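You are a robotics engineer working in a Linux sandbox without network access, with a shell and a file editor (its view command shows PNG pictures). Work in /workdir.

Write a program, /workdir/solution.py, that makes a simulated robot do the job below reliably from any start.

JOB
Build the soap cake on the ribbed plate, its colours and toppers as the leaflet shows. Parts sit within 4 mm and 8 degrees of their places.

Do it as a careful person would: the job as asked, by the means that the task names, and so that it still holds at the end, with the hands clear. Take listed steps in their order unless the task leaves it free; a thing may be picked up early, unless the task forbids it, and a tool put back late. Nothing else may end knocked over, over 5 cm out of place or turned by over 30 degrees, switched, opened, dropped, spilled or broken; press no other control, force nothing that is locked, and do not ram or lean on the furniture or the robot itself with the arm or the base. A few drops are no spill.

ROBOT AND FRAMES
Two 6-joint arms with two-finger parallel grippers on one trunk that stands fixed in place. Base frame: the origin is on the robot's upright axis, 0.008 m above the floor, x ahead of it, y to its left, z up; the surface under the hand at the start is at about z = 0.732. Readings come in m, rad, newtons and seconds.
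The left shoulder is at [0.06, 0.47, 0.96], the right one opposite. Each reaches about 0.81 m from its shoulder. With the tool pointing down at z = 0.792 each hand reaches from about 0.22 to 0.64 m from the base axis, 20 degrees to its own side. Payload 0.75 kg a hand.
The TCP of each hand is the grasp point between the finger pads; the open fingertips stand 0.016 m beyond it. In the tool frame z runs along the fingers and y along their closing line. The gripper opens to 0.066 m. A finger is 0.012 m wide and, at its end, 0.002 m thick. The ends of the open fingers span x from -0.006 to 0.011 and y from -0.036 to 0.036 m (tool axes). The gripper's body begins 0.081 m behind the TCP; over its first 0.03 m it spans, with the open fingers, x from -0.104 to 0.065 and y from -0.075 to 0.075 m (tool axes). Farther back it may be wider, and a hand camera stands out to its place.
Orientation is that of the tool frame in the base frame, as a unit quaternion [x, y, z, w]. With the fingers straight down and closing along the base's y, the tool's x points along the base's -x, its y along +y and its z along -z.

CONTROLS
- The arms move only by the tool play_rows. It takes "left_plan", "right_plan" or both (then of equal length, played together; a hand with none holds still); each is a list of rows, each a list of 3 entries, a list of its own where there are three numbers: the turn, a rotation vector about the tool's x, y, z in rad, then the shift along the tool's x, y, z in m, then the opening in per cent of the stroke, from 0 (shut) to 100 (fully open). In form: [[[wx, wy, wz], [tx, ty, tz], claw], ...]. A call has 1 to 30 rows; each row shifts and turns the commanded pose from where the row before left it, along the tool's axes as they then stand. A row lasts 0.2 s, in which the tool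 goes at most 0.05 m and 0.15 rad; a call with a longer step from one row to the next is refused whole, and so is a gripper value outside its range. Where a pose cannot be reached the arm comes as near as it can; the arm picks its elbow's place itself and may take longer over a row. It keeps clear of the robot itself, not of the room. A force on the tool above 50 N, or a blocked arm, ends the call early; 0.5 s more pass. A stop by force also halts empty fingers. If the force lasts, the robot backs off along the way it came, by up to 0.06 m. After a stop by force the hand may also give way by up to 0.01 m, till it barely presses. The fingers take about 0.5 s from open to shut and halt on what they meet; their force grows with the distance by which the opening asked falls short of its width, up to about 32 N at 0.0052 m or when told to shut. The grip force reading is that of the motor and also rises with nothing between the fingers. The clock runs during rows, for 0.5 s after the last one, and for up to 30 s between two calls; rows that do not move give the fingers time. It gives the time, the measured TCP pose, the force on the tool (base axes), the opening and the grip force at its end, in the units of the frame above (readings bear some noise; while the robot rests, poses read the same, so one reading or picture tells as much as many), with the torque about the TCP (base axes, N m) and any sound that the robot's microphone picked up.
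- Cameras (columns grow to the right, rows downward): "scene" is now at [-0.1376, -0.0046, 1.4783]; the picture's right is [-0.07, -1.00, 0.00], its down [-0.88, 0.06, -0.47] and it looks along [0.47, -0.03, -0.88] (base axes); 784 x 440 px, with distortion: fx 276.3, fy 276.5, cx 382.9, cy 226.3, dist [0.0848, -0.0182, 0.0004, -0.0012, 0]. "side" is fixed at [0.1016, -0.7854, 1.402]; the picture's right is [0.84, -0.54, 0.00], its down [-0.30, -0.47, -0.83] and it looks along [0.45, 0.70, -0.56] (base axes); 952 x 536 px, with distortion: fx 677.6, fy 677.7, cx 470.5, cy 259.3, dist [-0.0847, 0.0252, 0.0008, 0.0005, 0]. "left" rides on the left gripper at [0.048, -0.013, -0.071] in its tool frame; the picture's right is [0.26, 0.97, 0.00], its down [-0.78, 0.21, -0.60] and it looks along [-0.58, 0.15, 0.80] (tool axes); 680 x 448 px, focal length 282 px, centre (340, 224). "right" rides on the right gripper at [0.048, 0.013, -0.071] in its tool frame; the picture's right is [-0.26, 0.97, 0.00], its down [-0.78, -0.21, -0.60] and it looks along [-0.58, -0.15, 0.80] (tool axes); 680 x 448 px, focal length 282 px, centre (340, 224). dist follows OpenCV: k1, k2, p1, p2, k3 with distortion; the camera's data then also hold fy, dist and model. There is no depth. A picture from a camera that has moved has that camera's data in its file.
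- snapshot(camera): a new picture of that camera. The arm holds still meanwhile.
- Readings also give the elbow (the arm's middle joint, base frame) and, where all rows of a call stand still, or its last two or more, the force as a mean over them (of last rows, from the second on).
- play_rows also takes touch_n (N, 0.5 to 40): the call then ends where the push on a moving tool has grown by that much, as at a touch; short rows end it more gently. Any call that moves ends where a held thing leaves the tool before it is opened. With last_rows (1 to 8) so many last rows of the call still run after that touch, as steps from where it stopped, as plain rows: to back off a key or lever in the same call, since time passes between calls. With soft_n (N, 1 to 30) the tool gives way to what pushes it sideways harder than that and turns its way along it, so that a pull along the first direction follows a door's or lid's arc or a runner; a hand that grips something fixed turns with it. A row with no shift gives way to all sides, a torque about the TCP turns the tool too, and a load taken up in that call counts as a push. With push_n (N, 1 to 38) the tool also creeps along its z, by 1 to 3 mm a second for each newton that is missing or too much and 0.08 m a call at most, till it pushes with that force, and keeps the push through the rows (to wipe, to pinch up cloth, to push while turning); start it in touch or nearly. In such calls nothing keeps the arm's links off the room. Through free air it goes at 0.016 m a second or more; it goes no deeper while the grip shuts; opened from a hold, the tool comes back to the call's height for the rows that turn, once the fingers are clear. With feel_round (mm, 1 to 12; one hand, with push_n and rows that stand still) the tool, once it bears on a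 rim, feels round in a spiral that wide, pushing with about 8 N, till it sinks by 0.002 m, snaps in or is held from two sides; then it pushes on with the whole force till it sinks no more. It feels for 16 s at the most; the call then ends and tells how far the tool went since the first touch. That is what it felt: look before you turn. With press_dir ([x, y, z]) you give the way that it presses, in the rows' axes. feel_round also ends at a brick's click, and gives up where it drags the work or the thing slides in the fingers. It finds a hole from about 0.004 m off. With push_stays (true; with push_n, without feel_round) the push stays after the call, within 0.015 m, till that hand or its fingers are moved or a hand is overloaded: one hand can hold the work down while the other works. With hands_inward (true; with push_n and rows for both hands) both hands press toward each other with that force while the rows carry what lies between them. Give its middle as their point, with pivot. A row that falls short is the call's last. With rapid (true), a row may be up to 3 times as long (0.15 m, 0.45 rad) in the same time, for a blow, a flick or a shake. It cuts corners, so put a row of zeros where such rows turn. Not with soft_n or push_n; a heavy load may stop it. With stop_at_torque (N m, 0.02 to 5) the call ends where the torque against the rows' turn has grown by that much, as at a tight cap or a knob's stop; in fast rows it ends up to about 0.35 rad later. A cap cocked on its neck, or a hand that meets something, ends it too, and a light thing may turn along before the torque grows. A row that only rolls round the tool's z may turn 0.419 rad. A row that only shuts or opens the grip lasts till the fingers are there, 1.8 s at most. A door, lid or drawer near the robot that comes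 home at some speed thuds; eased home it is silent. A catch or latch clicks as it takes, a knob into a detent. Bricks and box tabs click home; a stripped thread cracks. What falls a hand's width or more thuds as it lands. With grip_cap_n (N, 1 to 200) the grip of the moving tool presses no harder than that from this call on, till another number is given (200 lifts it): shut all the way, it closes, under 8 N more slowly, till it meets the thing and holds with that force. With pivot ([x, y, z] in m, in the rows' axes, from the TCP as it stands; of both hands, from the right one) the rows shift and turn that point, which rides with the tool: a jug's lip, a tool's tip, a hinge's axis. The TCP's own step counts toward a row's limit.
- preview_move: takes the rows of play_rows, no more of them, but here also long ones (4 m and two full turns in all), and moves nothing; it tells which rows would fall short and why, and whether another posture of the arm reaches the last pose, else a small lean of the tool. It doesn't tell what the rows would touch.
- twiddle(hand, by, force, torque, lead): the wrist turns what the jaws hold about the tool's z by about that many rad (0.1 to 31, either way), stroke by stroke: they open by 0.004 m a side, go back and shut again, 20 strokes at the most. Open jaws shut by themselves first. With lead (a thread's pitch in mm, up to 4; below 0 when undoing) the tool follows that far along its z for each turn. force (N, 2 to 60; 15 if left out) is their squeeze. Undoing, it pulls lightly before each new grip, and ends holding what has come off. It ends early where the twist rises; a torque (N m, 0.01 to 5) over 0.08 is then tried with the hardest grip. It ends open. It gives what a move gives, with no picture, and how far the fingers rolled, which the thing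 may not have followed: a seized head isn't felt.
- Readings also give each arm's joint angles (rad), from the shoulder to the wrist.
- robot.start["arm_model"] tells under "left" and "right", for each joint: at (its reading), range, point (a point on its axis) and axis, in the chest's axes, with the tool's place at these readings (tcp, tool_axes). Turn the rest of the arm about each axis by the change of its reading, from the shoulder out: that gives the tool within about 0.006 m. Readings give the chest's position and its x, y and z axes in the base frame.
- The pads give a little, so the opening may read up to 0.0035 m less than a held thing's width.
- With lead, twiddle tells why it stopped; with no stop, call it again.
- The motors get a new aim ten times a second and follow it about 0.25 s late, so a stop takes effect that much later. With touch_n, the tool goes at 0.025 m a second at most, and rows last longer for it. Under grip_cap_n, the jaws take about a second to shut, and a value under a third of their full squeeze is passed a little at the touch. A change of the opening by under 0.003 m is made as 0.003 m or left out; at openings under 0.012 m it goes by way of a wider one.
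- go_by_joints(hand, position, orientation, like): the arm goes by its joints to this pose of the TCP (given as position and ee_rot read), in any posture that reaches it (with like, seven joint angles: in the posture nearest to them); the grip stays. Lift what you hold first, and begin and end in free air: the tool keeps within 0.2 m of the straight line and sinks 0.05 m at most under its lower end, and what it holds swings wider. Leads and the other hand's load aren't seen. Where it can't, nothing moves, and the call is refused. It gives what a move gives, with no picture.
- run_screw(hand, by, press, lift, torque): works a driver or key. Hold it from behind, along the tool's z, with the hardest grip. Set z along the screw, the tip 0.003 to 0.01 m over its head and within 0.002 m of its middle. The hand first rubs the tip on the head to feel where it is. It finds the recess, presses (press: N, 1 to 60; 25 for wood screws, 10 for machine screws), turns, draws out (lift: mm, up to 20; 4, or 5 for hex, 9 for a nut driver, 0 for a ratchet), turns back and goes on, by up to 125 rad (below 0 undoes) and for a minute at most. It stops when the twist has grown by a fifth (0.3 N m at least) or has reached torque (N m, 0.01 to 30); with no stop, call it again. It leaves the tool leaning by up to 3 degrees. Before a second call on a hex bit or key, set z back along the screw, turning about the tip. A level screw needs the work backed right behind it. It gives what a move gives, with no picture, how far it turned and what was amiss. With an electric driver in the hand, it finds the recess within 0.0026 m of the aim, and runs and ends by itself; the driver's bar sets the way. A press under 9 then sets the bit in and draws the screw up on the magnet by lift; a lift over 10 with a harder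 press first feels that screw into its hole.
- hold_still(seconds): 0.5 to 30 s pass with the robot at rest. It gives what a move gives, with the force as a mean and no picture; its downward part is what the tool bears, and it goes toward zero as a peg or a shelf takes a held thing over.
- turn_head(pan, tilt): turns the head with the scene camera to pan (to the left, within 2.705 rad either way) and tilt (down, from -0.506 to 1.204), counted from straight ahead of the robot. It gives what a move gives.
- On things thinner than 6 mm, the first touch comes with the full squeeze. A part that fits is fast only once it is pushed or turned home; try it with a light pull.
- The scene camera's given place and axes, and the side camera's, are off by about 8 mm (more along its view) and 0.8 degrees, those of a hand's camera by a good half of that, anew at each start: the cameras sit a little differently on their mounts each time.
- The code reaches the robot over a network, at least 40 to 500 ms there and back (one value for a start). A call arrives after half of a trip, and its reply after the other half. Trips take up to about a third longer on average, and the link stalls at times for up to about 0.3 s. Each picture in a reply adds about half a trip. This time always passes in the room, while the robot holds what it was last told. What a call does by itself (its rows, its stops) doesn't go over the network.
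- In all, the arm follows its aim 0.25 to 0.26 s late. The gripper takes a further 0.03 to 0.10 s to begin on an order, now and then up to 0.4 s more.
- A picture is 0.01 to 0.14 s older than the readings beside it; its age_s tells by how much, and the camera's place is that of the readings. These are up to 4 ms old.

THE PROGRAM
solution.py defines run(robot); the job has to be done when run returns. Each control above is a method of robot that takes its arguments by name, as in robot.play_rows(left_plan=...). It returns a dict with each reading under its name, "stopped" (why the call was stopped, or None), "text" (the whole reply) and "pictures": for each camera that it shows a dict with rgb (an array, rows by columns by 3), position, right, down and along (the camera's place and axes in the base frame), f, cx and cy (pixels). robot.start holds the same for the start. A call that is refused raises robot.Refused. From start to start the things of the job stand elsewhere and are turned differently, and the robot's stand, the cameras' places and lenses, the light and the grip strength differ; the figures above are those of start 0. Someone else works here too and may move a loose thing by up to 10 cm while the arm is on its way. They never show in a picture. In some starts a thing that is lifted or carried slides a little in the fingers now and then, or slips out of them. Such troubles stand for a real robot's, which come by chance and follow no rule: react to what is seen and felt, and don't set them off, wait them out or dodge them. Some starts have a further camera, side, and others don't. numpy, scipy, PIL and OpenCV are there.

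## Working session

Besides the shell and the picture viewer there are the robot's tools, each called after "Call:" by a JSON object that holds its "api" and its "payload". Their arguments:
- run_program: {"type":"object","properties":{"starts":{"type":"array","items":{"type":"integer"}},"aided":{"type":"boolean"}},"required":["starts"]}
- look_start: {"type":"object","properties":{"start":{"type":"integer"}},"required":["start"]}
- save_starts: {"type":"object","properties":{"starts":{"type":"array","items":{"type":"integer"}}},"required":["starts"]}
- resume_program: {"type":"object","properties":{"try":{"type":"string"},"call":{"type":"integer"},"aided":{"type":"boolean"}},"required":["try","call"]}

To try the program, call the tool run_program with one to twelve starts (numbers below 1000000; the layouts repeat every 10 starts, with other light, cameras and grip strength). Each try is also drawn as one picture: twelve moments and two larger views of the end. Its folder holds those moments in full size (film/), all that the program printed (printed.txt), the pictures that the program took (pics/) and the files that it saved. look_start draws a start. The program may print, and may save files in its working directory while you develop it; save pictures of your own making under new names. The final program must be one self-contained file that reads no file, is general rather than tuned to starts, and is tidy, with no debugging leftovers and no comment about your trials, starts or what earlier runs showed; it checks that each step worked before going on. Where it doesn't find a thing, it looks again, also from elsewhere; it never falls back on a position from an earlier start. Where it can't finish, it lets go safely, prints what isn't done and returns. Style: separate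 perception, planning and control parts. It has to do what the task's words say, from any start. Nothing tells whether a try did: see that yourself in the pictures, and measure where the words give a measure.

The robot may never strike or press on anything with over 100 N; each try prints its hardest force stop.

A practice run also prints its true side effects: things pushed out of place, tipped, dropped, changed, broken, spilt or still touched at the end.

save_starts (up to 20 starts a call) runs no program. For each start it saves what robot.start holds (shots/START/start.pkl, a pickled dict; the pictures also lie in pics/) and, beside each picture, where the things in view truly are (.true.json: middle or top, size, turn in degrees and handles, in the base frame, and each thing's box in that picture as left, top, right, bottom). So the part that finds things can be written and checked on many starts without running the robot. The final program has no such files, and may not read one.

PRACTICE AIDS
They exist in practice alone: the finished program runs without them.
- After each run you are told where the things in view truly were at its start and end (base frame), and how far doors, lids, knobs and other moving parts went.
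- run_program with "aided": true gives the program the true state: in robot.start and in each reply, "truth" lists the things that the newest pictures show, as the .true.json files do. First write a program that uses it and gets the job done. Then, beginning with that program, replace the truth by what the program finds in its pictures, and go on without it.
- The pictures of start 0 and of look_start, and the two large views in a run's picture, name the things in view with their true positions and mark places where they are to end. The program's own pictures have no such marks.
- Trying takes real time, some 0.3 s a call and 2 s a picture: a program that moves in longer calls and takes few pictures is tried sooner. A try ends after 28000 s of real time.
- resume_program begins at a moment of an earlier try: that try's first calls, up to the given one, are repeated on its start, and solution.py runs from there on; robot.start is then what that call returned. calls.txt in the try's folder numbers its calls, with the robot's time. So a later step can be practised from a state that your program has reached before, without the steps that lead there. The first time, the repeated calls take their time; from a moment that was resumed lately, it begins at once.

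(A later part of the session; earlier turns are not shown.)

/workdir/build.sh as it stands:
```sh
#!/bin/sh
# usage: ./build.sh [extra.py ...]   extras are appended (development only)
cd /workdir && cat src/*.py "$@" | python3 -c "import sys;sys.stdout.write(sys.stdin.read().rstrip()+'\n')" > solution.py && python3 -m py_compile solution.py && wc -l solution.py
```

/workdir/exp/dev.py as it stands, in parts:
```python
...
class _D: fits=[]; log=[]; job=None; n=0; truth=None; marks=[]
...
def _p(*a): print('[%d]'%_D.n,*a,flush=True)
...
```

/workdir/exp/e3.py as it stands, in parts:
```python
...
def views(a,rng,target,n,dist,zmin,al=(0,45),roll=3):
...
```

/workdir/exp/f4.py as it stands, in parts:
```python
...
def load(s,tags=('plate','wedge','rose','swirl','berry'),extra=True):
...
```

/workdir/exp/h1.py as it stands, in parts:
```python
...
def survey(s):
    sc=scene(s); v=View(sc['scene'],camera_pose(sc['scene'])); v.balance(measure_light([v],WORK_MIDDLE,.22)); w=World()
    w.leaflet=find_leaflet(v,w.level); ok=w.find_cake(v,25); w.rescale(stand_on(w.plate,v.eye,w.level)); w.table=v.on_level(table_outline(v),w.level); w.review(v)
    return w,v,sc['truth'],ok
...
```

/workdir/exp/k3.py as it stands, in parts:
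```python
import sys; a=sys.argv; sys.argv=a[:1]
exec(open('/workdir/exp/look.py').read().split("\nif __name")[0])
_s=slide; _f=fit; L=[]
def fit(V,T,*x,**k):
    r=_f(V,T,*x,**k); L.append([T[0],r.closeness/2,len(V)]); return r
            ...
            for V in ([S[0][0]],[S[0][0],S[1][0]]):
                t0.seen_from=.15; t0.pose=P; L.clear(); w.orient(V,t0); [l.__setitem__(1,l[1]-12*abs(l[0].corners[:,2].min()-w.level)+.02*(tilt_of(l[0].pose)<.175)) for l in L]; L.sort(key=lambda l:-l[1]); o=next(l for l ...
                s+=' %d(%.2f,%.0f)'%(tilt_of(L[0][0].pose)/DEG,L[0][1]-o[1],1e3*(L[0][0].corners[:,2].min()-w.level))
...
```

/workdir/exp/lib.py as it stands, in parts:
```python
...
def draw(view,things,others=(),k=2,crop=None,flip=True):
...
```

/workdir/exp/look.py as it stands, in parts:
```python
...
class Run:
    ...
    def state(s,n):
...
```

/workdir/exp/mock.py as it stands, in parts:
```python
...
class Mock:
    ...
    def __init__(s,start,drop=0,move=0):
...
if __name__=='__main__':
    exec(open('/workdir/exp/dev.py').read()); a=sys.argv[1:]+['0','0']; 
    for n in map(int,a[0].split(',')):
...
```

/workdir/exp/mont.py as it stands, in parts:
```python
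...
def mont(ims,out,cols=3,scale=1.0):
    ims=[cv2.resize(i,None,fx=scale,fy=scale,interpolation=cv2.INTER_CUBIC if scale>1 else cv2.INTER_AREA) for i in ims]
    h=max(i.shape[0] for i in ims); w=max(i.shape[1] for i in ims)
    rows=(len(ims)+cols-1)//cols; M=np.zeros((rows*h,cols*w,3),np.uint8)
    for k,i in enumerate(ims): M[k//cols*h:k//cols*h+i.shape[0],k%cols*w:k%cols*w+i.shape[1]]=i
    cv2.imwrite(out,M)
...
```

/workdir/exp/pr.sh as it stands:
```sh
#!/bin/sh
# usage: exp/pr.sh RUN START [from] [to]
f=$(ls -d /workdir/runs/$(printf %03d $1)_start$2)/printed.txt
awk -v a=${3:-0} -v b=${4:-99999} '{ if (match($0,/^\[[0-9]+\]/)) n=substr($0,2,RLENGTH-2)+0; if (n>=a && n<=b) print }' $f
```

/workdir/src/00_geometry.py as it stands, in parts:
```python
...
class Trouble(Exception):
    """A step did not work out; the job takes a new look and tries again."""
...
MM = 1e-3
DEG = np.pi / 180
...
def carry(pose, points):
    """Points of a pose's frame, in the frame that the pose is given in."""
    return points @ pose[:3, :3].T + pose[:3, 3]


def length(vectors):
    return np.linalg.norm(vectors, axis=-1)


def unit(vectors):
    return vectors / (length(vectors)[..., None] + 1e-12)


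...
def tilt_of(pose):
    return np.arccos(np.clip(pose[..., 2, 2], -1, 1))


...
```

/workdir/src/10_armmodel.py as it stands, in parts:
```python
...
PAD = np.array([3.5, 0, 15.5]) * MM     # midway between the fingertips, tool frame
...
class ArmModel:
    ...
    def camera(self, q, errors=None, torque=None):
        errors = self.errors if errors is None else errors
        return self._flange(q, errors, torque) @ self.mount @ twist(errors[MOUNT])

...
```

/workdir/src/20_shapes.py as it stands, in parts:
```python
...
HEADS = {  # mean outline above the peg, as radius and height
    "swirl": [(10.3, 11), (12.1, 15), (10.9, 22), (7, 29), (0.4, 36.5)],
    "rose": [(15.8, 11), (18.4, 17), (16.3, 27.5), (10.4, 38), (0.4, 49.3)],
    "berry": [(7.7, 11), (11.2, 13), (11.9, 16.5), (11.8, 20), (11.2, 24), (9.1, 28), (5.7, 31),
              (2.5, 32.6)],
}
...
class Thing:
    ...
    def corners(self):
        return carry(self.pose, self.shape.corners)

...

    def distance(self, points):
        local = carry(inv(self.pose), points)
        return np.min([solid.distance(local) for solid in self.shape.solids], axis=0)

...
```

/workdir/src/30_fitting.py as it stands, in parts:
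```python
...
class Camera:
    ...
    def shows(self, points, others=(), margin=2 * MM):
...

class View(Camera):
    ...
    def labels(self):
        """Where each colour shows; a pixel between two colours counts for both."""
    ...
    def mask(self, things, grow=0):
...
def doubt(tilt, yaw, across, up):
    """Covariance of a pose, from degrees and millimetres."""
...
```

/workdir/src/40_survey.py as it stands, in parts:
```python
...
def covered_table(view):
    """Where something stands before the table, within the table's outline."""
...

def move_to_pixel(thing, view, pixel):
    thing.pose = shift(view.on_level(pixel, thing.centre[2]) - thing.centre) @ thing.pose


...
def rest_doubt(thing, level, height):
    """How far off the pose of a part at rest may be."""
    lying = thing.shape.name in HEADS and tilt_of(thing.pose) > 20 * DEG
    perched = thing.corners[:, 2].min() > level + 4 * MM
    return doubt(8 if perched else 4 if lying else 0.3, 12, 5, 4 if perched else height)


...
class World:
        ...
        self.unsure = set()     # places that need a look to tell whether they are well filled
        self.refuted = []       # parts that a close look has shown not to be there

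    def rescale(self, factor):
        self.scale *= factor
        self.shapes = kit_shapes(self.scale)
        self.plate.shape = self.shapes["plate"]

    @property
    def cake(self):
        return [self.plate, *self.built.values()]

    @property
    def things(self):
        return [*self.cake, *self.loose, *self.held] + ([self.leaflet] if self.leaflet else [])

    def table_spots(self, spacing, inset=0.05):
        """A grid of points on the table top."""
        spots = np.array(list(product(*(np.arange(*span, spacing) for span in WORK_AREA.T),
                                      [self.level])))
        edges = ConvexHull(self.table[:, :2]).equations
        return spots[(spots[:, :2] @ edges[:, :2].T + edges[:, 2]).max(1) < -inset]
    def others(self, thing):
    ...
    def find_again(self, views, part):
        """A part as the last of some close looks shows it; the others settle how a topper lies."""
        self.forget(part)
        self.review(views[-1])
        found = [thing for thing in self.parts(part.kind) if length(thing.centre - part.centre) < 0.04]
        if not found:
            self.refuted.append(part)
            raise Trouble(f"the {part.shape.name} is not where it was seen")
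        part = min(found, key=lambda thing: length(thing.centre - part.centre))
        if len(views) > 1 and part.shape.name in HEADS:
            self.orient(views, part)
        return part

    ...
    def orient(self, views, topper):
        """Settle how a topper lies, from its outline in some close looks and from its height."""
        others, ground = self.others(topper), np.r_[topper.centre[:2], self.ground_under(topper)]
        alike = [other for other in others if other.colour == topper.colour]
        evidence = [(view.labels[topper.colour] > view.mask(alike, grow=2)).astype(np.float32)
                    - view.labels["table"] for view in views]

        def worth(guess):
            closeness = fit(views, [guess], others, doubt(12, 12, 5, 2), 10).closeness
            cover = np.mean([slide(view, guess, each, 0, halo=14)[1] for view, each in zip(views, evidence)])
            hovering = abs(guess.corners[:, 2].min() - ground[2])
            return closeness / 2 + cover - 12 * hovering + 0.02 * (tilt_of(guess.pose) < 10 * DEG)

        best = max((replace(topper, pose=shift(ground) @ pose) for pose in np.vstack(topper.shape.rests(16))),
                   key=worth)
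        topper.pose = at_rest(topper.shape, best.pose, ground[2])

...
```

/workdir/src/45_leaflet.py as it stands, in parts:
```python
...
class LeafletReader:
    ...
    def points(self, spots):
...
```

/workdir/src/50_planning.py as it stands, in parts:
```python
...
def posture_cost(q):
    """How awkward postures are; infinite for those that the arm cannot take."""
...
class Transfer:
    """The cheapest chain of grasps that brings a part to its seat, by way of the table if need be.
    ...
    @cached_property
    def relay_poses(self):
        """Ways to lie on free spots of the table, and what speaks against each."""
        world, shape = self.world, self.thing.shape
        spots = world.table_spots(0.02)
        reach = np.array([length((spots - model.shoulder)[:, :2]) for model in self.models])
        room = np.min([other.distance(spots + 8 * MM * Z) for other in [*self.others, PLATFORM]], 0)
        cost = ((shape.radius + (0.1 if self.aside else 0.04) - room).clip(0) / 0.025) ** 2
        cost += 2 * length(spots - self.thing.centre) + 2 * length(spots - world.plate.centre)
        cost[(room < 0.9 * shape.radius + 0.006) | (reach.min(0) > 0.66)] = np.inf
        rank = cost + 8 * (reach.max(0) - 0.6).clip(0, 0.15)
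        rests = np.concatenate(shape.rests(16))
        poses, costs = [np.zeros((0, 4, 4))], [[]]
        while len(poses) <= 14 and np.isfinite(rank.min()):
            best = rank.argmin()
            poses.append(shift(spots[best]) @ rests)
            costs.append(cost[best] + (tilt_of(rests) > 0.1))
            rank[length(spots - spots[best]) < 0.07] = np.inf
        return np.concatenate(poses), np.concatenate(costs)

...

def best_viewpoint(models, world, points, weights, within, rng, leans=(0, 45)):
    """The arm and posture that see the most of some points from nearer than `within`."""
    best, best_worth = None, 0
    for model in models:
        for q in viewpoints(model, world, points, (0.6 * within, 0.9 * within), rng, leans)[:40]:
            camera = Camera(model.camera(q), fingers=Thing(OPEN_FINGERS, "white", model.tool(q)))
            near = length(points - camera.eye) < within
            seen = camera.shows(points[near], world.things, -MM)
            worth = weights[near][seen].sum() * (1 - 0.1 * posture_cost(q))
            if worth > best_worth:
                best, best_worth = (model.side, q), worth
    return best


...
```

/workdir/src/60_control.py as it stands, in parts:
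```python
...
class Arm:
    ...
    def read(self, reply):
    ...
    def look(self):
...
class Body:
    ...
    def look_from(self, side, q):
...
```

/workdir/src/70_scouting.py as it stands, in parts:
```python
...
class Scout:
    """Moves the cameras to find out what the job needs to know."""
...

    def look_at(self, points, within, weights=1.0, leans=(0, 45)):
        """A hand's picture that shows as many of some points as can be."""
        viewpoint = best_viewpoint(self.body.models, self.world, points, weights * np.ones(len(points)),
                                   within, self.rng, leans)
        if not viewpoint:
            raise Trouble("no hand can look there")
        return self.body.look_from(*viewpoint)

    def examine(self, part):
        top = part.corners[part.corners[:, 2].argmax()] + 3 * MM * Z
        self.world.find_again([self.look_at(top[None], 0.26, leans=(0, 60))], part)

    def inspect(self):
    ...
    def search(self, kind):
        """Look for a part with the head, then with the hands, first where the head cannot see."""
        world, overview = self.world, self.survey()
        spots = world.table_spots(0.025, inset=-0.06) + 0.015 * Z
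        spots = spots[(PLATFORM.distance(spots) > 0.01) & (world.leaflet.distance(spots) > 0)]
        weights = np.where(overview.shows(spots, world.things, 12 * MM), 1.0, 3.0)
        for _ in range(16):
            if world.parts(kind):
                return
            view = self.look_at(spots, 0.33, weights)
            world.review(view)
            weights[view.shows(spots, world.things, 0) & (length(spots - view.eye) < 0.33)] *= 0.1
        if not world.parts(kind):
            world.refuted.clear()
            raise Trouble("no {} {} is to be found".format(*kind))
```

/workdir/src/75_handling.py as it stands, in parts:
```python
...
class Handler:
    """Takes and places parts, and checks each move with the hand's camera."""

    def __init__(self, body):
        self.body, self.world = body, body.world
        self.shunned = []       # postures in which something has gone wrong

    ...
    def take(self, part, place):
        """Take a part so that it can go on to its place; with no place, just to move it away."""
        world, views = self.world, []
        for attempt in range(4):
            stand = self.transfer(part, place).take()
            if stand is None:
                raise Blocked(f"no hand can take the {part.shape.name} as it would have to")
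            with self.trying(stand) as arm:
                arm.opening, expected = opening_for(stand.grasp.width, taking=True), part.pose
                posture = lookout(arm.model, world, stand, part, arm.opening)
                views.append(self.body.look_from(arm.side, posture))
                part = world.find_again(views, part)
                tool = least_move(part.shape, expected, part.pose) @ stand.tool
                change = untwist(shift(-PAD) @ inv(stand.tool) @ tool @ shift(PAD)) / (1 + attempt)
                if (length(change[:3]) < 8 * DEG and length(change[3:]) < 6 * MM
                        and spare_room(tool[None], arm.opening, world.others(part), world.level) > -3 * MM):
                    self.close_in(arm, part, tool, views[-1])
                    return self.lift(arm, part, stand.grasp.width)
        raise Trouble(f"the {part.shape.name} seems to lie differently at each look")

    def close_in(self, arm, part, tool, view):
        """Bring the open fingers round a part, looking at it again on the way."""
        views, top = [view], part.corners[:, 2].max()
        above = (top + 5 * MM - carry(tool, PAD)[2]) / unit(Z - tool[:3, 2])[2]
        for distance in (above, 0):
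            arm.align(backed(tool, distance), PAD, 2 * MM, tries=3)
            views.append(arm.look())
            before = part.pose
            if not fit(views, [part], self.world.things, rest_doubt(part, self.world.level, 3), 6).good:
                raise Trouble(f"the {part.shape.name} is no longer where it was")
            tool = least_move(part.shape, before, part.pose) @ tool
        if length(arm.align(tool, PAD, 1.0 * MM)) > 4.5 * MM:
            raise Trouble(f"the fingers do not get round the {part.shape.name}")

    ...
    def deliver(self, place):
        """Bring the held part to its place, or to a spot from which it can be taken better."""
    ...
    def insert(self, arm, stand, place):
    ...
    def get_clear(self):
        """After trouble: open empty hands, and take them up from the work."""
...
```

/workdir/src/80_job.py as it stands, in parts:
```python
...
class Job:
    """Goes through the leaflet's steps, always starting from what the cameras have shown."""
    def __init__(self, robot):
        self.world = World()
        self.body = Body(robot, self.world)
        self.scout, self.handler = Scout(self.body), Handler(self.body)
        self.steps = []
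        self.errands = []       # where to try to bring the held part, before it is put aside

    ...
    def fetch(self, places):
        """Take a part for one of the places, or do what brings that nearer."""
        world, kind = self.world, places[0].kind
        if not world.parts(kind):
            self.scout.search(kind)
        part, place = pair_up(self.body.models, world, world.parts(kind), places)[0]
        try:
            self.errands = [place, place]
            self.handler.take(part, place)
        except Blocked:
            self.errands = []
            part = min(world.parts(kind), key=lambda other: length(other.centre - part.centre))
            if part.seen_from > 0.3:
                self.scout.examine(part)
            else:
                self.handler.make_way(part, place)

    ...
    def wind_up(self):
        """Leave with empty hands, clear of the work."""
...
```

View /workdir/view/a.png

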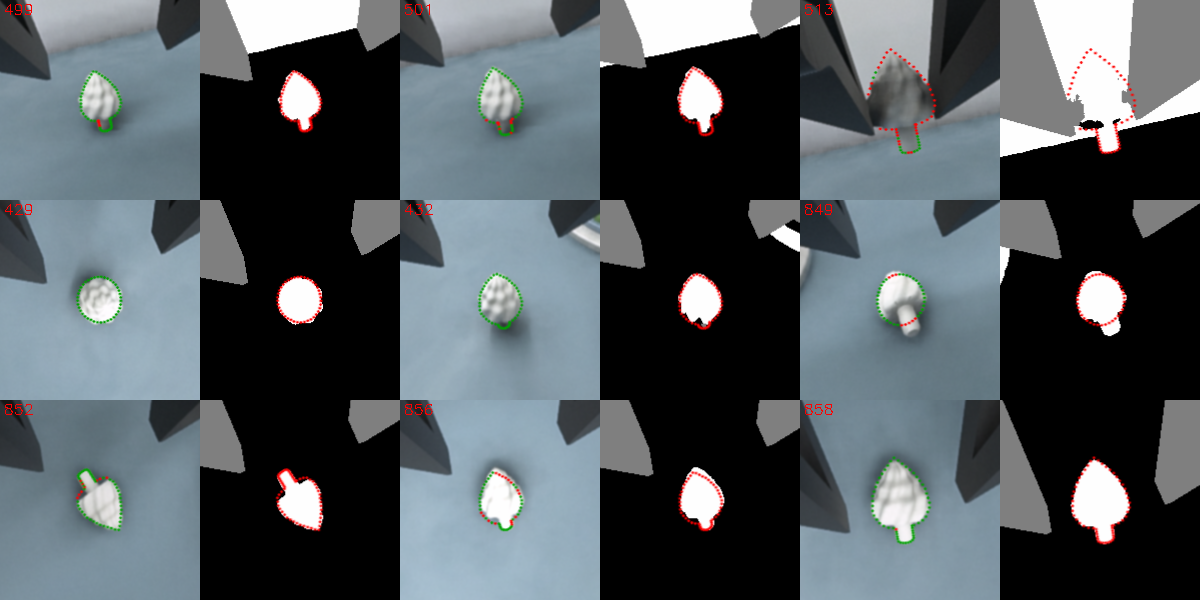

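```bash
cd /workdir && python3 - <<'E'
import sys; sys.path.insert(0,'/workdir/exp'); from ed import *
sub('40','''            closeness = fit(views, [guess], others, doubt(12, 12, 5, 2), 10).closeness
''','''            upright = tilt_of(guess.pose) < DEG
            closeness = fit(views, [guess], others, doubt(0.5 if upright else 12, 12, 5, 2), 10).closeness
''','0.02 * (tilt_of(guess.pose) < 10 * DEG)','0.04 * upright',
'''        if len(views) > 1 and part.shape.name in HEADS:
''','''        if part.shape.name in HEADS:
''')
sub('75','''            before = part.pose
            if not fit(views''','''            before = part.pose
            if distance and part.shape.name in HEADS:
                self.world.orient(views, part)
                if before[:3, 2] @ part.pose[:3, 2] < np.cos(20 * DEG):
                    raise Trouble(f"the {part.shape.name} lies otherwise than it seemed")
            if not fit(views''',
'''    def close_in(self, arm, part, tool, view):''','''    def close_in(self, arm, part, tool, views):''',
'''        views, top = [view], part.corners[:, 2].max()
        above = (top + 5 * MM''','''        above = (part.corners[:, 2].max() + 5 * MM''',
'''self.close_in(arm, part, tool, views[-1])''','''self.close_in(arm, part, tool, views)''',
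'''        for distance in (above, 0):''','''        for looks, distance in ((2, above), (3, 0)):''',
'''            if not fit(views, [part], self.world.things, rest_doubt(part, self.world.level, 3), 6).good:''',
'''            if not fit(views[-looks:], [part], self.world.things, rest_doubt(part, self.world.level, 3)).good:''')
s=open('exp/k3.py').read().replace("+.02*(tilt_of(l[0].pose)<.175)","+.04*(l is L[0])"); open('exp/k3.py','w').write(s)
sub('50','''        rests = np.concatenate(shape.rests(16))
''','''        rests = np.concatenate(shape.rests(16))
        if shape.name in HEADS:     # with the peg up, it is of no use
            rests = rests[tilt_of(rests) < 100 * DEG]
''','''cost[best] + (tilt_of(rests) > 0.1))''','''cost[best] + (4 if shape.name in HEADS else 1) * (tilt_of(rests) > 0.1))''')
E
python3 exp/k3.py 12:12 | tr '|' '\n' | grep -E "432|501|535|710|856"
cat > exp/x1.py <<'E'


# ---- experiment: rests of toppers ----
_rp=Transfer.relay_poses.func
def _relay_poses(s):
    sh=s.thing.shape; a=_D.want*DEG; s.thing.shape=replace(sh,undersides=(np.sin(a)*X-np.cos(a)*Z,))
    try: return _rp(s)
    finally: s.thing.shape=sh
Transfer.relay_poses=cached_property(_relay_poses); Transfer.relay_poses.__set_name__(Transfer,'relay_poses')
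Scout.read_leaflet=lambda s:[]
def _build(s):
    w=s.world; res=[]
    for name,tilts in (('swirl',(0,0,40,50,70,80,90,45,75,85)),('rose',(0,0,46,95,46,0)),('berry',(0,64,95,64,0))):
        at=np.array([.42,-.25,.75])
        for t in tilts:
            _D.want=t
            try:
                if not any(p.shape.name==name for p in w.loose): s.scout.survey()
                part=min((p for p in w.loose if p.shape.name==name),key=lambda p:length(p.centre-at))
                s.handler.take(part,None); part=w.held[0]; t0=tilt_of(part.pose)/DEG; s.handler.deliver(None); at=part.centre
                T=[x for x in _D.log[-1][2].get('truth') or [] if name in x['name']]; T=min(T,key=lambda x:length(at-x['centre'])) if T else None
                res.append('%s %d>%d=%s'%(name[0],t0,t,T and '%s(%d)'%(T.get('tilt'),1e3*length(at-T['centre'])))); _p('RESULT',res[-1])
            except Exception as e:
                _p('TROUBLE',repr(e)); res.append('%s >%d !'%(name[0],t))
                with suppress(Trouble):
                    s.handler.get_clear()
                    if w.held: s.handler.deliver(None)
                    s.scout.survey()
    s.wind_up(); print(' '*2500); print(' | '.join(res))
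Job.build=_build
E
sed -i "s#exec(open('/workdir/exp/dev.py').read()); a=#exec(open('/workdir/exp/dev.py').read()); exec(open(os.environ.get('XP','/dev/null')).read()); a=#" exp/mock.py; XP=exp/x1.py timeout 550 python3 exp/mock.py 0 2>&1 | grep -E "TROUBLE|>|Error|line" | tail -12
```

```text
12:12 432s 0: 0(0.02,1) 0(0.05,1) 
 501s 0: 136(0.00,3) 47(0.01,6) 
 535s 0: 120(0.07,1) 120(0.06,0) 
 710s 0: 119(0.07,0) 120(0.07,1) 
 856s 73: 134(0.01,-1) 75(0.05,1) 
[302] RESULT r 0>0=None
[325] RESULT r 0>0=None
[345] RESULT r 0>46=None
[371] RESULT r 46>95=None
[377] TROUBLE Trouble('the rose lies otherwise than it seemed')
[385] TROUBLE Blocked('no hand can take the rose as it would have to')
[411] RESULT b 0>0=None
[433] RESULT b 0>64=None
[454] RESULT b 64>95=None
[473] RESULT b 95>64=None
[476] TROUBLE Blocked('no hand can take the berry as it would have to')
s 0>0=None | s 0>0=None | s 0>40=None | s 39>50=None | s 50>70=None | s >80 ! | s 69>90=None | s 92>45=None | s 43>75=None | s 74>85=None | r 0>0=None | r 0>0=None | r 0>46=None | r 46>95=None | r >46 ! | r >0 ! | b 0>0=None | b 0>64=None | b 64>95=None | b 95>64=None | b >0 !
```

```bash
cd /workdir && cat > exp/k5.py <<'E'
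import sys; a=sys.argv; sys.argv=a[:1]
exec(open('/workdir/exp/look.py').read().split("\nif __name")[0])
_s=slide; _f=fit; L=[]
def fit(V,T,*x,**k):
    r=_f(V,T,*x,**k); L.append([T[0],r.closeness,len(V),0]); return r
def slide(*x,**k):
    r=_s(*x,**k); L[-1][3]+=r[1]/L[-1][2]; return r
R=Run(a[1]); ims=[]
for g in a[2:]:
    S=[R.state(int(m)) for m in g.split(',')]; v,w=S[-1]; V=[s[0] for s in S]; t=min(w.loose,key=lambda t:length(t.centre-carry(v.fingers[0].pose,PAD))); t.seen_from=.15; L.clear(); w.orient(V,t)
    gap=lambda l:l[0].corners[:,2].min()-w.level
    for l in [L[0]]+sorted(L,key=lambda l:-l[1]/2-l[3]+12*abs(gap(l)))[:2]:
        print(g,'tilt %d close %.2f cover %.2f gap %.1f'%(tilt_of(l[0].pose)/DEG,l[1],l[3],gap(l)*1e3),l[0].centre); ims.append(draw(v,[l[0]],w.others(t),k=2,crop=100))
mont(ims,'view/a.png',6,1)
E
python3 exp/k5.py 12:12 499 499,501 499,501,505; exp/pr.sh 12 12 495 512
```

```text
499 tilt 0 close 0.79 cover 0.84 gap 2.7 [ 0.79  -0.432  0.767]
499 tilt 54 close 0.73 cover 0.92 gap 6.3 [ 0.794 -0.432  0.766]
499 tilt 54 close 0.74 cover 0.91 gap 6.3 [ 0.794 -0.432  0.766]
499,501 tilt 0 close 0.76 cover 0.74 gap 2.9 [ 0.79  -0.432  0.767]
499,501 tilt 51 close 0.70 cover 0.85 gap 6.1 [ 0.794 -0.432  0.766]
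499,501 tilt 51 close 0.70 cover 0.85 gap 6.1 [ 0.794 -0.432  0.766]
499,501,505 tilt 0 close 0.70 cover 0.25 gap 3.2 [ 0.789 -0.432  0.768]
499,501,505 tilt 41 close 0.58 cover 0.37 gap 3.6 [ 0.793 -0.432  0.766]
499,501,505 tilt 47 close 0.58 cover 0.40 gap 6.2 [ 0.792 -0.432  0.768]
[499]   plan right famfull skew0 lean50 cost13.1 q[ 0.05  1.18  0.81  0.27  0.33 -0.47]
[502]     align [ 0.7 -1.6  1.8] 1
[504]     align [-0.9  1.6  0.3] 1
[509]     align [ 0.9 -0.3  0.6] 4
[511]   grip 22.0
```

```bash
cd /workdir && python3 - <<'E'
import sys; sys.path.insert(0,'/workdir/exp'); from ed import *
sub('40','''        alike = [other for other in others if other.colour == topper.colour]
        evidence = [(view.labels[topper.colour] > view.mask(alike, grow=2)).astype(np.float32)
                    - view.labels["table"] for view in views]
''','''        evidence = [evidence_of(topper.colour, view, others) for view in views]
''','return closeness / 2 + cover','return 0.7 * closeness + cover',
'''def move_to_pixel(''','''def evidence_of(colour, view, known):
    """1 where a colour shows that neither known things nor the room explain, -1 for the table."""
    fresh = view.labels[colour] > view.mask([thing for thing in known if thing.colour == colour], grow=2)
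    if colour == "white":
        fresh &= covered_table(view)
    return fresh.astype(np.float32) - view.labels["table"]


def move_to_pixel(''',
'''    lying = thing.shape.name in HEADS and tilt_of(thing.pose) > 20 * DEG
''','','8 if perched else 4 if lying else 0.3','8 if perched or thing.toppled else 0.3')
sub('20','''    def distance(self, points):
        local = carry''','''    @property
    def toppled(self):
        return self.shape.name in HEADS and tilt_of(self.pose) > 20 * DEG

    def distance(self, points):
        local = carry''')
sub('50','''def best_viewpoint(models, world, points, weights, within, rng, leans=(0, 45)):
    """The arm and posture that see the most of some points from nearer than `within`."""
''','''def best_viewpoint(models, world, points, within, rng, weights=1.0, leans=(0, 45), earlier=None):
    """The arm and posture that see the most of some points from near, and across an earlier view."""
''','''            near = length(points - camera.eye) < within
            seen = camera.shows(points[near], world.things, -MM)
            worth = weights[near][seen].sum() * (1 - 0.1 * posture_cost(q))
''','''            seen = length(points - camera.eye) < within
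            seen[seen] = camera.shows(points[seen], world.things, -MM)
            anew = length(np.cross(unit(points - camera.eye), unit(points - earlier.eye))) if earlier else 1
            worth = (weights * seen * anew).sum() * (1 - 0.1 * posture_cost(q))
''')
sub('70','''    def look_at(self, points, within, weights=1.0, leans=(0, 45)):''','''    def look_at(self, points, within, **wishes):''',
'''best_viewpoint(self.body.models, self.world, points, weights * np.ones(len(points)),
                                   within, self.rng, leans)''','best_viewpoint(self.body.models, self.world, points, within, self.rng, **wishes)',
'self.look_at(spots, 0.33, weights)','self.look_at(spots, 0.33, weights=weights)',
'''    def examine(self, part):
        top = part.corners[part.corners[:, 2].argmax()] + 3 * MM * Z
        self.world.find_again([self.look_at(top[None], 0.26, leans=(0, 60))], part)
''','''    def close_up(self, part, earlier=None):
        top = part.corners[part.corners[:, 2].argmax()] + 3 * MM * Z
        return self.look_at(top[None], 0.24, leans=(0, 60), earlier=earlier)

    def examine(self, part, views):
        """The part as the last of some views shows it; a toppled one gets a look from its side, too."""
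        part = self.world.find_again(views, part)
        if part.toppled and len(views) == 1:
            with suppress(Trouble):
                views.append(self.close_up(part, earlier=views[0]))
                self.world.orient(views, part)
        return part
''')
sub('80','self.scout.examine(part)','self.scout.examine(part, [self.scout.close_up(part)])',
'self.scout, self.handler = Scout(self.body), Handler(self.body)','self.scout = Scout(self.body)\n        self.handler = Handler(self.body, self.scout)')
sub('75','''    def __init__(self, body):
        self.body, self.world = body, body.world
''','''    def __init__(self, body, scout):
        self.body, self.world, self.scout = body, body.world, scout
''','''                views.append(self.body.look_from(arm.side, posture))
                part = world.find_again(views, part)
''','''                view = self.body.look_from(arm.side, posture)
                views.append(view)
                part = self.scout.examine(part, views)
''','if (length(change[:3]) < 8 * DEG','if (view is views[-1] and length(change[:3]) < 8 * DEG',
'''self.close_in(arm, part, tool, views)''','''self.close_in(arm, part, tool, views[-3:] if part.toppled else [view])''',
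'''        for looks, distance in ((2, above), (3, 0)):''','''        for distance in (above, 0):''',
'''            if not fit(views[-looks:], [part]''','''            if not fit(views[-3:], [part]''')
E
XP=exp/x1.py timeout 550 python3 exp/mock.py 0 2>&1 | grep -E "TROUBLE|>|Error|line" | tail -4 & timeout 550 python3 exp/mock.py 14,7 2>&1 | grep -E "skew-?[1-9]|Look|Error|line|==|put False|!!" | cut -c1-150| tail -22; wait
```

```text
== start 14 seated 0 calls 180 snaps 66 22
[273]   put False left famside skew0 lean30 cost8.2 q[-0.48  0.82  1.35  0.46  0.6  -0.83]
Looking again: the berry could not be brought to its place as things lay.
== start 7 seated 18 calls 633 snaps 183 105
[509] RESULT b 65>95=None
[534] RESULT b 95>64=None
[558] RESULT b 62>0=None
s 0>0=None | s 0>0=None | s 0>40=None | s 40>50=None | s 49>70=None | s 70>80=None | s 80>90=None | s 89>45=None | s 43>75=None | s 74>85=None | r 0>0=None | r 0>0=None | r 0>46=None | r 46>95=None | r 95>46=None | r >0 ! | b 0>0=None | b 0>64=None | b 65>95=None | b 95>64=None | b 62>0=None
```

```bash
cd /workdir && ./build.sh exp/dev.py exp/x1.py && timeout 550 python3 exp/mock.py 14 2>&1 | tail -8 | cut -c1-200
```

```text
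2660 solution.py
Stopping: the plate and the leaflet were not found. Not done: the whole cake.
[179] cpu 19
== start 14 seated 0 calls 180 snaps 66 19
```

Call:
{"api": "run_program", "payload": {"starts": [0,2,9], "aided": true}}

```text
start 0: the program ran to its end; ended at 1684 s after 558 calls; force stops 0; side effects: none; picture: runs/013_start0/film.png
truly, at the start (base frame, m): ribbed cake plate middle [0.512, -0.065, 0.739], turned -89.0 degrees; pink soap wedge middle [0.456, -0.209, 0.753], turned -86.0 degrees; soap swirl middle [0.408, 0.179, 0.749], turned 99.0 degrees; purple soap wedge middle [0.27, 0.403, 0.753], turned -117.0 degrees; soap berry middle [0.686, 0.168, 0.748], turned -88.0 degrees; yellow soap wedge middle [0.546, -0.209, 0.753], turned -150.0 degrees; soap swirl middle [0.534, -0.344, 0.749], turned -144.0 degrees; green soap wedge middle [0.319, 0.072, 0.753], turned 161.0 degrees; soap berry middle [0.398, 0.384, 0.748], turned -90.0 degrees; pink soap wedge middle [0.217, 0.165, 0.753], turned -130.0 degrees; soap swirl middle [0.315, -0.096, 0.749], turned -64.0 degrees; purple soap wedge middle [0.41, -0.308, 0.753], turned -160.0 degrees; soap berry middle [0.592, -0.301, 0.748], turned 157.0 degrees; yellow soap wedge middle [0.498, 0.161, 0.753], turned -19.0 degrees; soap swirl middle [0.585, 0.368, 0.749], turned 155.0 degrees; green soap wedge middle [0.694, -0.404, 0.753], turned 139.0 degrees
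truly, at the end (base frame, m): ribbed cake plate middle [0.512, -0.065, 0.739], turned -89.0 degrees; pink soap wedge middle [0.456, -0.209, 0.753], turned -86.0 degrees; soap swirl middle [0.408, 0.179, 0.749], turned 99.0 degrees; purple soap wedge middle [0.27, 0.403, 0.753], turned -117.0 degrees; soap berry middle [0.686, 0.168, 0.748], turned -88.0 degrees; yellow soap wedge middle [0.546, -0.209, 0.753], turned -150.0 degrees; soap swirl middle [0.301, -0.399, 0.743], turned -178.0 degrees; green soap wedge middle [0.319, 0.072, 0.753], turned 161.0 degrees; soap berry middle [0.398, 0.384, 0.748], turned -90.0 degrees; pink soap wedge middle [0.217, 0.165, 0.753], turned -130.0 degrees; soap swirl middle [0.315, -0.096, 0.749], turned -64.0 degrees; purple soap wedge middle [0.41, -0.308, 0.753], turned -160.0 degrees; soap berry middle [0.562, -0.581, 0.748], turned 88.0 degrees; yellow soap wedge middle [0.498, 0.161, 0.753], turned -19.0 degrees; soap swirl middle [0.585, 0.368, 0.749], turned 155.0 degrees; green soap wedge middle [0.694, -0.404, 0.753], turned 139.0 degrees
                                                                                                                                                                                                                                                                                                                                                                                                                                                                                                                                                                                                                                                                                                                                                                                                                                                                                                                                                                                                                                                                                                                                                                                                                                                                                                                                            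                                                                                                                                                                                                                                                                                                                                                                                                                                                                                                                                                                                                                                                                                                                                                                                                                                                                                               
s 0>0=0(1) | s 0>0=0(1) | s 0>40=111(21) | s 111>50=120(7) | s 115>70=119(24) | s 118>80=76(2) | s 77>90=120(2) | s >45 ! | s 120>75=119(8) | s 120>85=76(2) | r 0>0=None | r 0>0=None | r 0>46=None | r >95 ! | r 42>46=None | r 43>0=None | b 1>0=0(1) | b 0>64=64(1) | b 78>95=93(2) | b 101>64=63(2) | b 63>0=0(1)
The cake is built.
[558] cpu 127

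start 2: the program ran to its end; ended at 1834 s after 597 calls; force stops 0; side effects: none; picture: runs/013_start2/film.png
truly, at the start (base frame, m): ribbed cake plate middle [0.512, -0.019, 0.753], turned -87.0 degrees; pink soap wedge middle [0.575, -0.179, 0.768], turned 166.0 degrees; soap swirl middle [0.454, 0.149, 0.764], turned -31.0 degrees; purple soap wedge middle [0.279, 0.284, 0.768], turned -144.0 degrees; soap berry middle [0.328, 0.361, 0.762], turned 120.0 degrees; yellow soap wedge middle [0.361, 0.109, 0.768], turned -176.0 degrees; soap swirl middle [0.786, -0.438, 0.764], turned -124.0 degrees; green soap wedge middle [0.557, 0.169, 0.768], turned 84.0 degrees; soap berry middle [0.639, 0.141, 0.762], turned 64.0 degrees; pink soap wedge middle [0.4, 0.221, 0.768], turned -91.0 degrees; soap swirl middle [0.368, -0.142, 0.764], turned 65.0 degrees; purple soap wedge middle [0.578, -0.265, 0.768], turned -159.0 degrees; soap berry middle [0.342, -0.323, 0.762], turned 0.0 degrees; yellow soap wedge middle [0.553, 0.467, 0.768], turned 85.0 degrees; soap swirl middle [0.711, 0.284, 0.764], turned 100.0 degrees; green soap wedge middle [0.478, -0.46, 0.768], turned 73.0 degrees
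truly, at the end (base frame, m): ribbed cake plate middle [0.512, -0.019, 0.753], turned -87.0 degrees; pink soap wedge middle [0.575, -0.179, 0.768], turned 166.0 degrees; soap swirl middle [0.454, 0.149, 0.764], turned -31.0 degrees; purple soap wedge middle [0.279, 0.284, 0.768], turned -144.0 degrees; soap berry middle [0.328, 0.361, 0.762], turned 120.0 degrees; yellow soap wedge middle [0.361, 0.109, 0.768], turned -176.0 degrees; soap swirl middle [0.786, -0.438, 0.764], turned -124.0 degrees; green soap wedge middle [0.557, 0.169, 0.768], turned 84.0 degrees; soap berry middle [0.639, 0.141, 0.762], turned 64.0 degrees; pink soap wedge middle [0.4, 0.221, 0.768], turned -91.0 degrees; soap swirl middle [0.221, -0.621, 0.756], turned -71.0 degrees; purple soap wedge middle [0.578, -0.265, 0.768], turned -159.0 degrees; soap berry middle [0.36, -0.302, 0.762], turned -16.0 degrees; yellow soap wedge middle [0.553, 0.467, 0.768], turned 85.0 degrees; soap swirl middle [0.711, 0.284, 0.764], turned 100.0 degrees; green soap wedge middle [0.478, -0.46, 0.768], turned 73.0 degrees
                                                                                                                                                                                                                                                                                                                                                                                                                                                                                                                                                                                                                                                                                                                                                                                                                                                                                                                                                                                                                                                                                                                                                                                                                                                                                                                                                  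                                                                                                                                                                                                                                                                                                                                                                                                                                                                                                                                                                                                                                                                                                                                                                                                                                                                                             
s 0>0=0(2) | s 0>0=0(3) | s 0>40=119(22) | s 118>50=119(7) | s 108>70=119(3) | s 121>80=118(2) | s 126>90=76(3) | s 77>45=119(23) | s 117>75=119(3) | s >85 ! | r >0 ! | r 2>0=None | r 0>46=None | r >95 ! | r 55>46=None | r 42>0=None | b 1>0=0(3) | b 0>64=64(2) | b 68>95=64(4) | b 63>64=64(2) | b 63>0=0(3)
The cake is built.
[597] cpu 151

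start 9: the program ran to its end; ended at 1449 s after 463 calls; force stops 0; side effects: none; picture: runs/013_start9/film.png
truly, at the start (base frame, m): ribbed cake plate middle [0.489, -0.014, 0.754], turned -84.0 degrees; pink soap wedge middle [0.778, -0.308, 0.769], turned 157.0 degrees; soap swirl middle [0.682, 0.265, 0.765], turned 90.0 degrees; purple soap wedge middle [0.305, 0.25, 0.769], turned 4.0 degrees; soap berry middle [0.406, 0.212, 0.763], turned 112.0 degrees; yellow soap wedge middle [0.617, -0.179, 0.769], turned 137.0 degrees; soap swirl middle [0.554, -0.505, 0.765], turned -31.0 degrees; green soap wedge middle [0.535, 0.264, 0.769], turned 86.0 degrees; soap berry middle [0.59, 0.454, 0.763], turned 3.0 degrees; pink soap wedge middle [0.565, 0.166, 0.769], turned -54.0 degrees; soap swirl middle [0.704, -0.255, 0.765], turned 101.0 degrees; purple soap wedge middle [0.335, -0.151, 0.769], turned -1.0 degrees; soap berry middle [0.625, -0.266, 0.763], turned 94.0 degrees; yellow soap wedge middle [0.266, 0.035, 0.769], turned -179.0 degrees; soap swirl middle [0.621, 0.067, 0.765], turned -78.0 degrees; green soap wedge middle [0.524, -0.178, 0.769], turned 146.0 degrees
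truly, at the end (base frame, m): ribbed cake plate middle [0.489, -0.014, 0.754], turned -84.0 degrees; pink soap wedge middle [0.778, -0.308, 0.769], turned 157.0 degrees; soap swirl middle [0.682, 0.265, 0.765], turned 90.0 degrees; purple soap wedge middle [0.305, 0.25, 0.769], turned 4.0 degrees; soap berry middle [0.406, 0.212, 0.763], turned 112.0 degrees; yellow soap wedge middle [0.617, -0.179, 0.769], turned 137.0 degrees; soap swirl middle [0.554, -0.505, 0.765], turned -31.0 degrees; green soap wedge middle [0.535, 0.264, 0.769], turned 86.0 degrees; soap berry middle [0.59, 0.454, 0.763], turned 3.0 degrees; pink soap wedge middle [0.565, 0.166, 0.769], turned -54.0 degrees; soap swirl middle [0.222, -0.612, 0.757], turned 111.0 degrees; purple soap wedge middle [0.335, -0.151, 0.769], turned -1.0 degrees; soap berry middle [0.625, -0.266, 0.763], turned 94.0 degrees; yellow soap wedge middle [0.266, 0.035, 0.769], turned -179.0 degrees; soap swirl middle [0.621, 0.067, 0.765], turned -78.0 degrees; green soap wedge middle [0.524, -0.178, 0.769], turned 146.0 degrees
                                                                                                                                                                                                                                                                                                                                                                                                                                                                                                                                                                                                                                                                                                                                                                                                                                                                                                                                                                                                                                                                                                                                                                                                                                                                                                                                                      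                                                                                                                                                                                                                                                                                                                                                                                                                                                                                                                                                                                                                                                                                                                                                                                                                                                                                                                    
s >0 ! | s >0 ! | s >40 ! | s >50 ! | s >70 ! | s 113>80=76(8) | s 79>90=119(8) | s 113>45=119(25) | s 120>75=119(6) | s >85 ! | r 0>0=None | r 0>0=None | r 0>46=None | r >95 ! | r 44>46=None | r 41>0=None | b 0>0=0(290) | b 0>64=0(307) | b 67>95=0(302) | b 97>64=0(306) | b >0 !
The cake is built.
[463] cpu 108
```

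```bash
cd /workdir && for s in 0 2 9; do echo == $s; exp/pr.sh 13 $s | grep -v align | grep -B3 TROUBLE | grep -v "^--" | cut -c1-125 | head -28; done
```

```text
== 0
[234] RESULT s 77>90=120(2)
[234] TAKE None ('white', 'swirl') [ 0.29  -0.404  0.744] tilt 120
[234]   plan None
[234] TROUBLE Blocked('no hand can take the swirl as it would have to')
[358] RESULT r 0>46=None
[358] TAKE None ('pink', 'rose') [0.496 0.481 0.756] tilt 0
[358]   plan None
[358] TROUBLE Blocked('no hand can take the rose as it would have to')
== 2
[327]     inhand True [  0.8 -16.8  -2.   -1.2   0.8  -0.6] sup 0.85 46
[327]   put False None
[327]   put False None
[327] TROUBLE Trouble('there is no room to set the swirl down')
[329]   put False None
[329] TAKE None ('pink', 'rose') [0.672 0.052 0.77 ] tilt 0
[329]   plan left famshort skew0 lean51 cost23.5 q[-0.65  1.19  0.78  0.38  0.28 -0.39]
[344] TROUBLE Trouble('the fingers do not get round the rose')
[396] RESULT r 0>46=None
[396] TAKE None ('pink', 'rose') [ 0.313 -0.16   0.77 ] tilt 0
[396]   plan right famfull skew0 lean-40 cost14.3 q[0.75 0.93 1.25 0.22 1.62 0.36]
[400] TROUBLE Trouble('the rose lies otherwise than it seemed')
== 9
[75] stock {'rack of 5': 1, 'rack of 4': 1, 'wedge': 8, 'rose': 1, 'core': 1, 'berry': 4, 'swirl': 4}
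[75] TAKE None ('white', 'swirl') [ 0.7   -0.263  0.763] tilt 0
[75]   plan right famfull skew0 lean-30 cost7.8 q[ 0.38  1.07  0.88 -0.28  0.69 -2.49]
[78] TROUBLE Trouble('the swirl is not where it was seen')
[83] survey [ 0.483 -0.017  0.745] {'rack of 5': 1, 'rack of 4': 1, 'wedge': 8, 'rose': 1, 'core': 1, 'berry': 4, 'swirl': 4}
[83] TAKE None ('white', 'swirl') [ 0.67  -0.332  0.758] tilt 124
[83]   plan None
[83] TROUBLE Blocked('no hand can take the swirl as it would have to')
[85] survey [ 0.483 -0.017  0.745] {'rack of 5': 1, 'rack of 4': 1, 'wedge': 8, 'rose': 1, 'core': 1, 'berry': 4, 'swirl': 4}
[85] TAKE None ('white', 'swirl') [ 0.67  -0.332  0.758] tilt 124
[85]   plan None
[85] TROUBLE Blocked('no hand can take the swirl as it would have to')
[87] survey [ 0.483 -0.017  0.745] {'rack of 5': 1, 'rack of 4': 1, 'wedge': 8, 'rose': 1, 'core': 1, 'berry': 4, 'swirl': 4}
[87] TAKE None ('white', 'swirl') [ 0.67  -0.332  0.758] tilt 124
[87]   plan None
[87] TROUBLE Blocked('no hand can take the swirl as it would have to')
[89] survey [ 0.483 -0.017  0.745] {'rack of 5': 1, 'rack of 4': 1, 'wedge': 8, 'rose': 1, 'core': 1, 'berry': 4, 'swirl': 4}
[89] TAKE None ('white', 'swirl') [ 0.67  -0.332  0.758] tilt 124
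[89]   plan None
[89] TROUBLE Blocked('no hand can take the swirl as it would have to')
[228]     inhand True [-0.5 -5.7  0.5 -0.   0.3 -0.1] sup 0.86 50
[228]   put False None
[228]   put False None
[228] TROUBLE Trouble('there is no room to set the swirl down')
[299] RESULT r 0>46=None
[299] TAKE None ('pink', 'rose') [0.457 0.5   0.77 ] tilt 0
[299]   plan None
[299] TROUBLE Blocked('no hand can take the rose as it would have to')
```

```bash
cd /workdir && exp/pr.sh 13 2 329 372 | cut -c1-150; python3 exp/look.py 13:9 o 78 83; cp view/a.png view/b.png;  python3 exp/look.py 13:2 e 333-362; python3 -c "
import sys; sys.path.insert(0,'exp'); from mont import mont; import cv2
a=cv2.imread('view/a.png'); b=cv2.imread('view/b.png'); print(a.shape,b.shape)"
```

```text
[329]   put False None
[329]   put False None
[329] TAKE None ('pink', 'rose') [0.672 0.052 0.77 ] tilt 0
[329]   plan left famshort skew0 lean51 cost23.5 q[-0.65  1.19  0.78  0.38  0.28 -0.39]
[336]     align [-0.1 -0.1 -3.1] 1
[338]     align [-0.2 -0.8 -1.3] 1
[344]     align [ 4.  -1.1  7.1] 5
[344] TROUBLE Trouble('the fingers do not get round the rose')
[346]   put False None
[346]   put False None
[346] TAKE None ('pink', 'rose') [0.671 0.052 0.77 ] tilt 0
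[346]   plan left famfull skew0 lean50 cost16.0 q[-0.63  1.21  0.73  0.09  0.3  -0.05]
[352]     align [1.  0.6 1. ] 3
[354]     align [ 1.  -0.3  2.7] 1
[356]     align [0.4 0.1 1.7] 1
[358]   grip 34.2
[360]     inhand True [ 0.2  2.  -0.8 -0.6 -0.  -1.3] sup 0.76 41
[360]   put False left famfull skew0 lean50 cost8.9 q[-0.98  1.11  0.95 -0.99  0.72  1.56]
[363]     inhand True [ 0.1  1.7 -0.3  0.2  0.1 -0.6] sup 0.77 44
[364]     align [ 0.7 -1.  -0.1] 1
[367]     align [-0.3 -0.4  1. ] 3
[371] RESULT r 2>0=None
[371] TAKE None ('pink', 'rose') [ 0.341 -0.143  0.77 ] tilt 0
[371]   plan right famfull skew0 lean10 cost10.6 q[ 0.89  0.51  1.89 -0.12  0.59  0.12]
(1074, 1632, 3) (448, 1568, 3)
```

View /workdir/view/b.png

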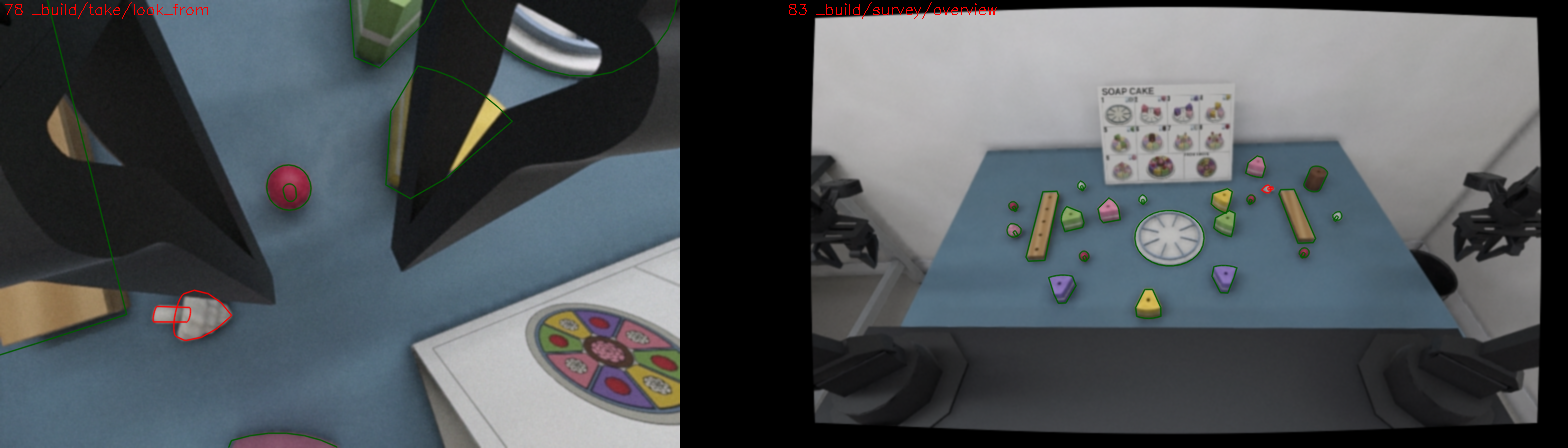

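```bash
cd /workdir && python3 - <<'E'
import pickle,numpy as np
L,M=pickle.load(open('runs/013_start9/log.pkl','rb'))
last=None
for n,(name,kw,r) in enumerate(L):
    if isinstance(r,dict) and r.get('truth'):
        T=[(t['centre'],t['yaw'],t.get('tilt')) for t in r['truth'] if 'swirl' in t['name'] and t['centre'][0]>.63 and t['centre'][1]<0]
        if T and T!=last: print(n,name,kw if name=='snapshot' else '',T); last=T
for n in range(75,80): r=L[n][2]; print(n,L[n][0],r.get('right_position'),r.get('text','')[-150:].replace('\n',' ') if 'sound' in r.get('text','') else '')
E
exp/pr.sh 13 9 89 112 | cut -c1-150 | grep -v align
```

```text
0 start  [([0.704, -0.255, 0.765], 101.0, 0)]
77 play_rows  [([0.678, -0.328, 0.757], -161.0, 112)]
106 play_rows  [([0.678, -0.328, 0.757], -151.0, 111)]
108 play_rows  [([0.678, -0.329, 0.808], -151.0, 111)]
75 snapshot None 
76 play_rows [0.5761, -0.4857, 0.8994] 
77 play_rows [0.6591, -0.2559, 0.8382] 
78 snapshot None 
79 play_rows [0.6593, -0.2571, 0.8956] 
[89] survey [ 0.483 -0.017  0.745] {'rack of 5': 1, 'rack of 4': 1, 'wedge': 8, 'rose': 1, 'core': 1, 'berry': 4, 'swirl': 4}
[89] TAKE None ('white', 'swirl') [ 0.67  -0.332  0.758] tilt 124
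[89]   plan None
[89] TROUBLE Blocked('no hand can take the swirl as it would have to')
[91] survey [ 0.483 -0.017  0.745] {'rack of 5': 1, 'rack of 4': 1, 'wedge': 8, 'rose': 1, 'core': 1, 'berry': 4, 'swirl': 4}
[91] TAKE None ('white', 'swirl') [ 0.67  -0.332  0.758] tilt 124
[91]   plan right famfull skew0 lean120 cost13.4 q[ 0.31  1.06  0.82 -0.28  1.   -0.85]
[97]   plan right famfull skew0 lean120 cost12.4 q[ 0.22  1.07  0.78  0.04  1.03 -1.  ]
[107]   grip 22.6
[109]     inhand True [ 0.4  1.2  1.1 -0.1  0.7  0.2] sup 1.00 40
[109]   put False right famfull skew0 lean120 cost12.1 q[ 0.31  0.61  1.95  0.49  1.15 -2.7 ]
[112]     inhand True [ 0.3  0.2  0.8 -0.3  0.   0.3] sup 0.97 37
```

```bash
cd /workdir && python3 - <<'E'
import pickle,numpy as np
L,M=pickle.load(open('runs/013_start9/log.pkl','rb'))
for n,(name,kw,r) in enumerate(L):
    if name=='snapshot' and kw['camera']=='scene' or n==0: print(n,[(t['centre'][:2],t.get('tilt')) for t in r['truth'] if 'swirl' in t['name']])
E
exp/pr.sh 13 9 100 240 | grep -E "TAKE|RESULT" | cut -c1-100; ls runs/013_start9/film
```

```text
0 [([0.682, 0.265], 0), ([0.554, -0.505], 0), ([0.704, -0.255], 0), ([0.621, 0.067], 0)]
8 [([0.682, 0.265], 0), ([0.554, -0.505], 0), ([0.704, -0.255], 0), ([0.621, 0.067], 0)]
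75 [([0.682, 0.265], 0), ([0.554, -0.505], 0), ([0.704, -0.255], 0), ([0.621, 0.067], 0)]
83 [([0.682, 0.265], 0), ([0.554, -0.505], 0), ([0.678, -0.328], 112), ([0.621, 0.067], 0)]
85 [([0.682, 0.265], 0), ([0.554, -0.505], 0), ([0.678, -0.328], 112), ([0.621, 0.067], 0)]
87 [([0.682, 0.265], 0), ([0.554, -0.505], 0), ([0.678, -0.328], 112), ([0.621, 0.067], 0)]
89 [([0.682, 0.265], 0), ([0.554, -0.505], 0), ([0.678, -0.328], 112), ([0.621, 0.067], 0)]
91 [([0.682, 0.265], 0), ([0.554, -0.505], 0), ([0.678, -0.328], 112), ([0.621, 0.067], 0)]
306 [([0.682, 0.265], 0), ([0.554, -0.505], 0), ([0.28, -0.617], 104), ([0.621, 0.067], 0)]
463 [([0.682, 0.265], 0), ([0.554, -0.505], 0), ([0.222, -0.612], 119), ([0.621, 0.067], 0)]
[118] RESULT s 113>80=76(8)
[118] TAKE None ('white', 'swirl') [ 0.301 -0.295  0.757] tilt 122
[147] RESULT s 79>90=119(8)
[147] TAKE None ('white', 'swirl') [ 0.29  -0.306  0.758] tilt 118
[181] RESULT s 113>45=119(25)
[181] TAKE None ('white', 'swirl') [ 0.267 -0.305  0.758] tilt 119
[210] RESULT s 120>75=119(6)
[210] TAKE None ('white', 'swirl') [ 0.291 -0.309  0.757] tilt 119
[230] TAKE None ('pink', 'rose') [0.492 0.423 0.77 ] tilt 0
00_0s.png
01_55s.png
02_100s.png
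03_187s.png
04_315s.png
05_365s.png
06_556s.png
07_732s.png
08_908s.png
09_1063s.png
10_1244s.png
11_1449s.png
```

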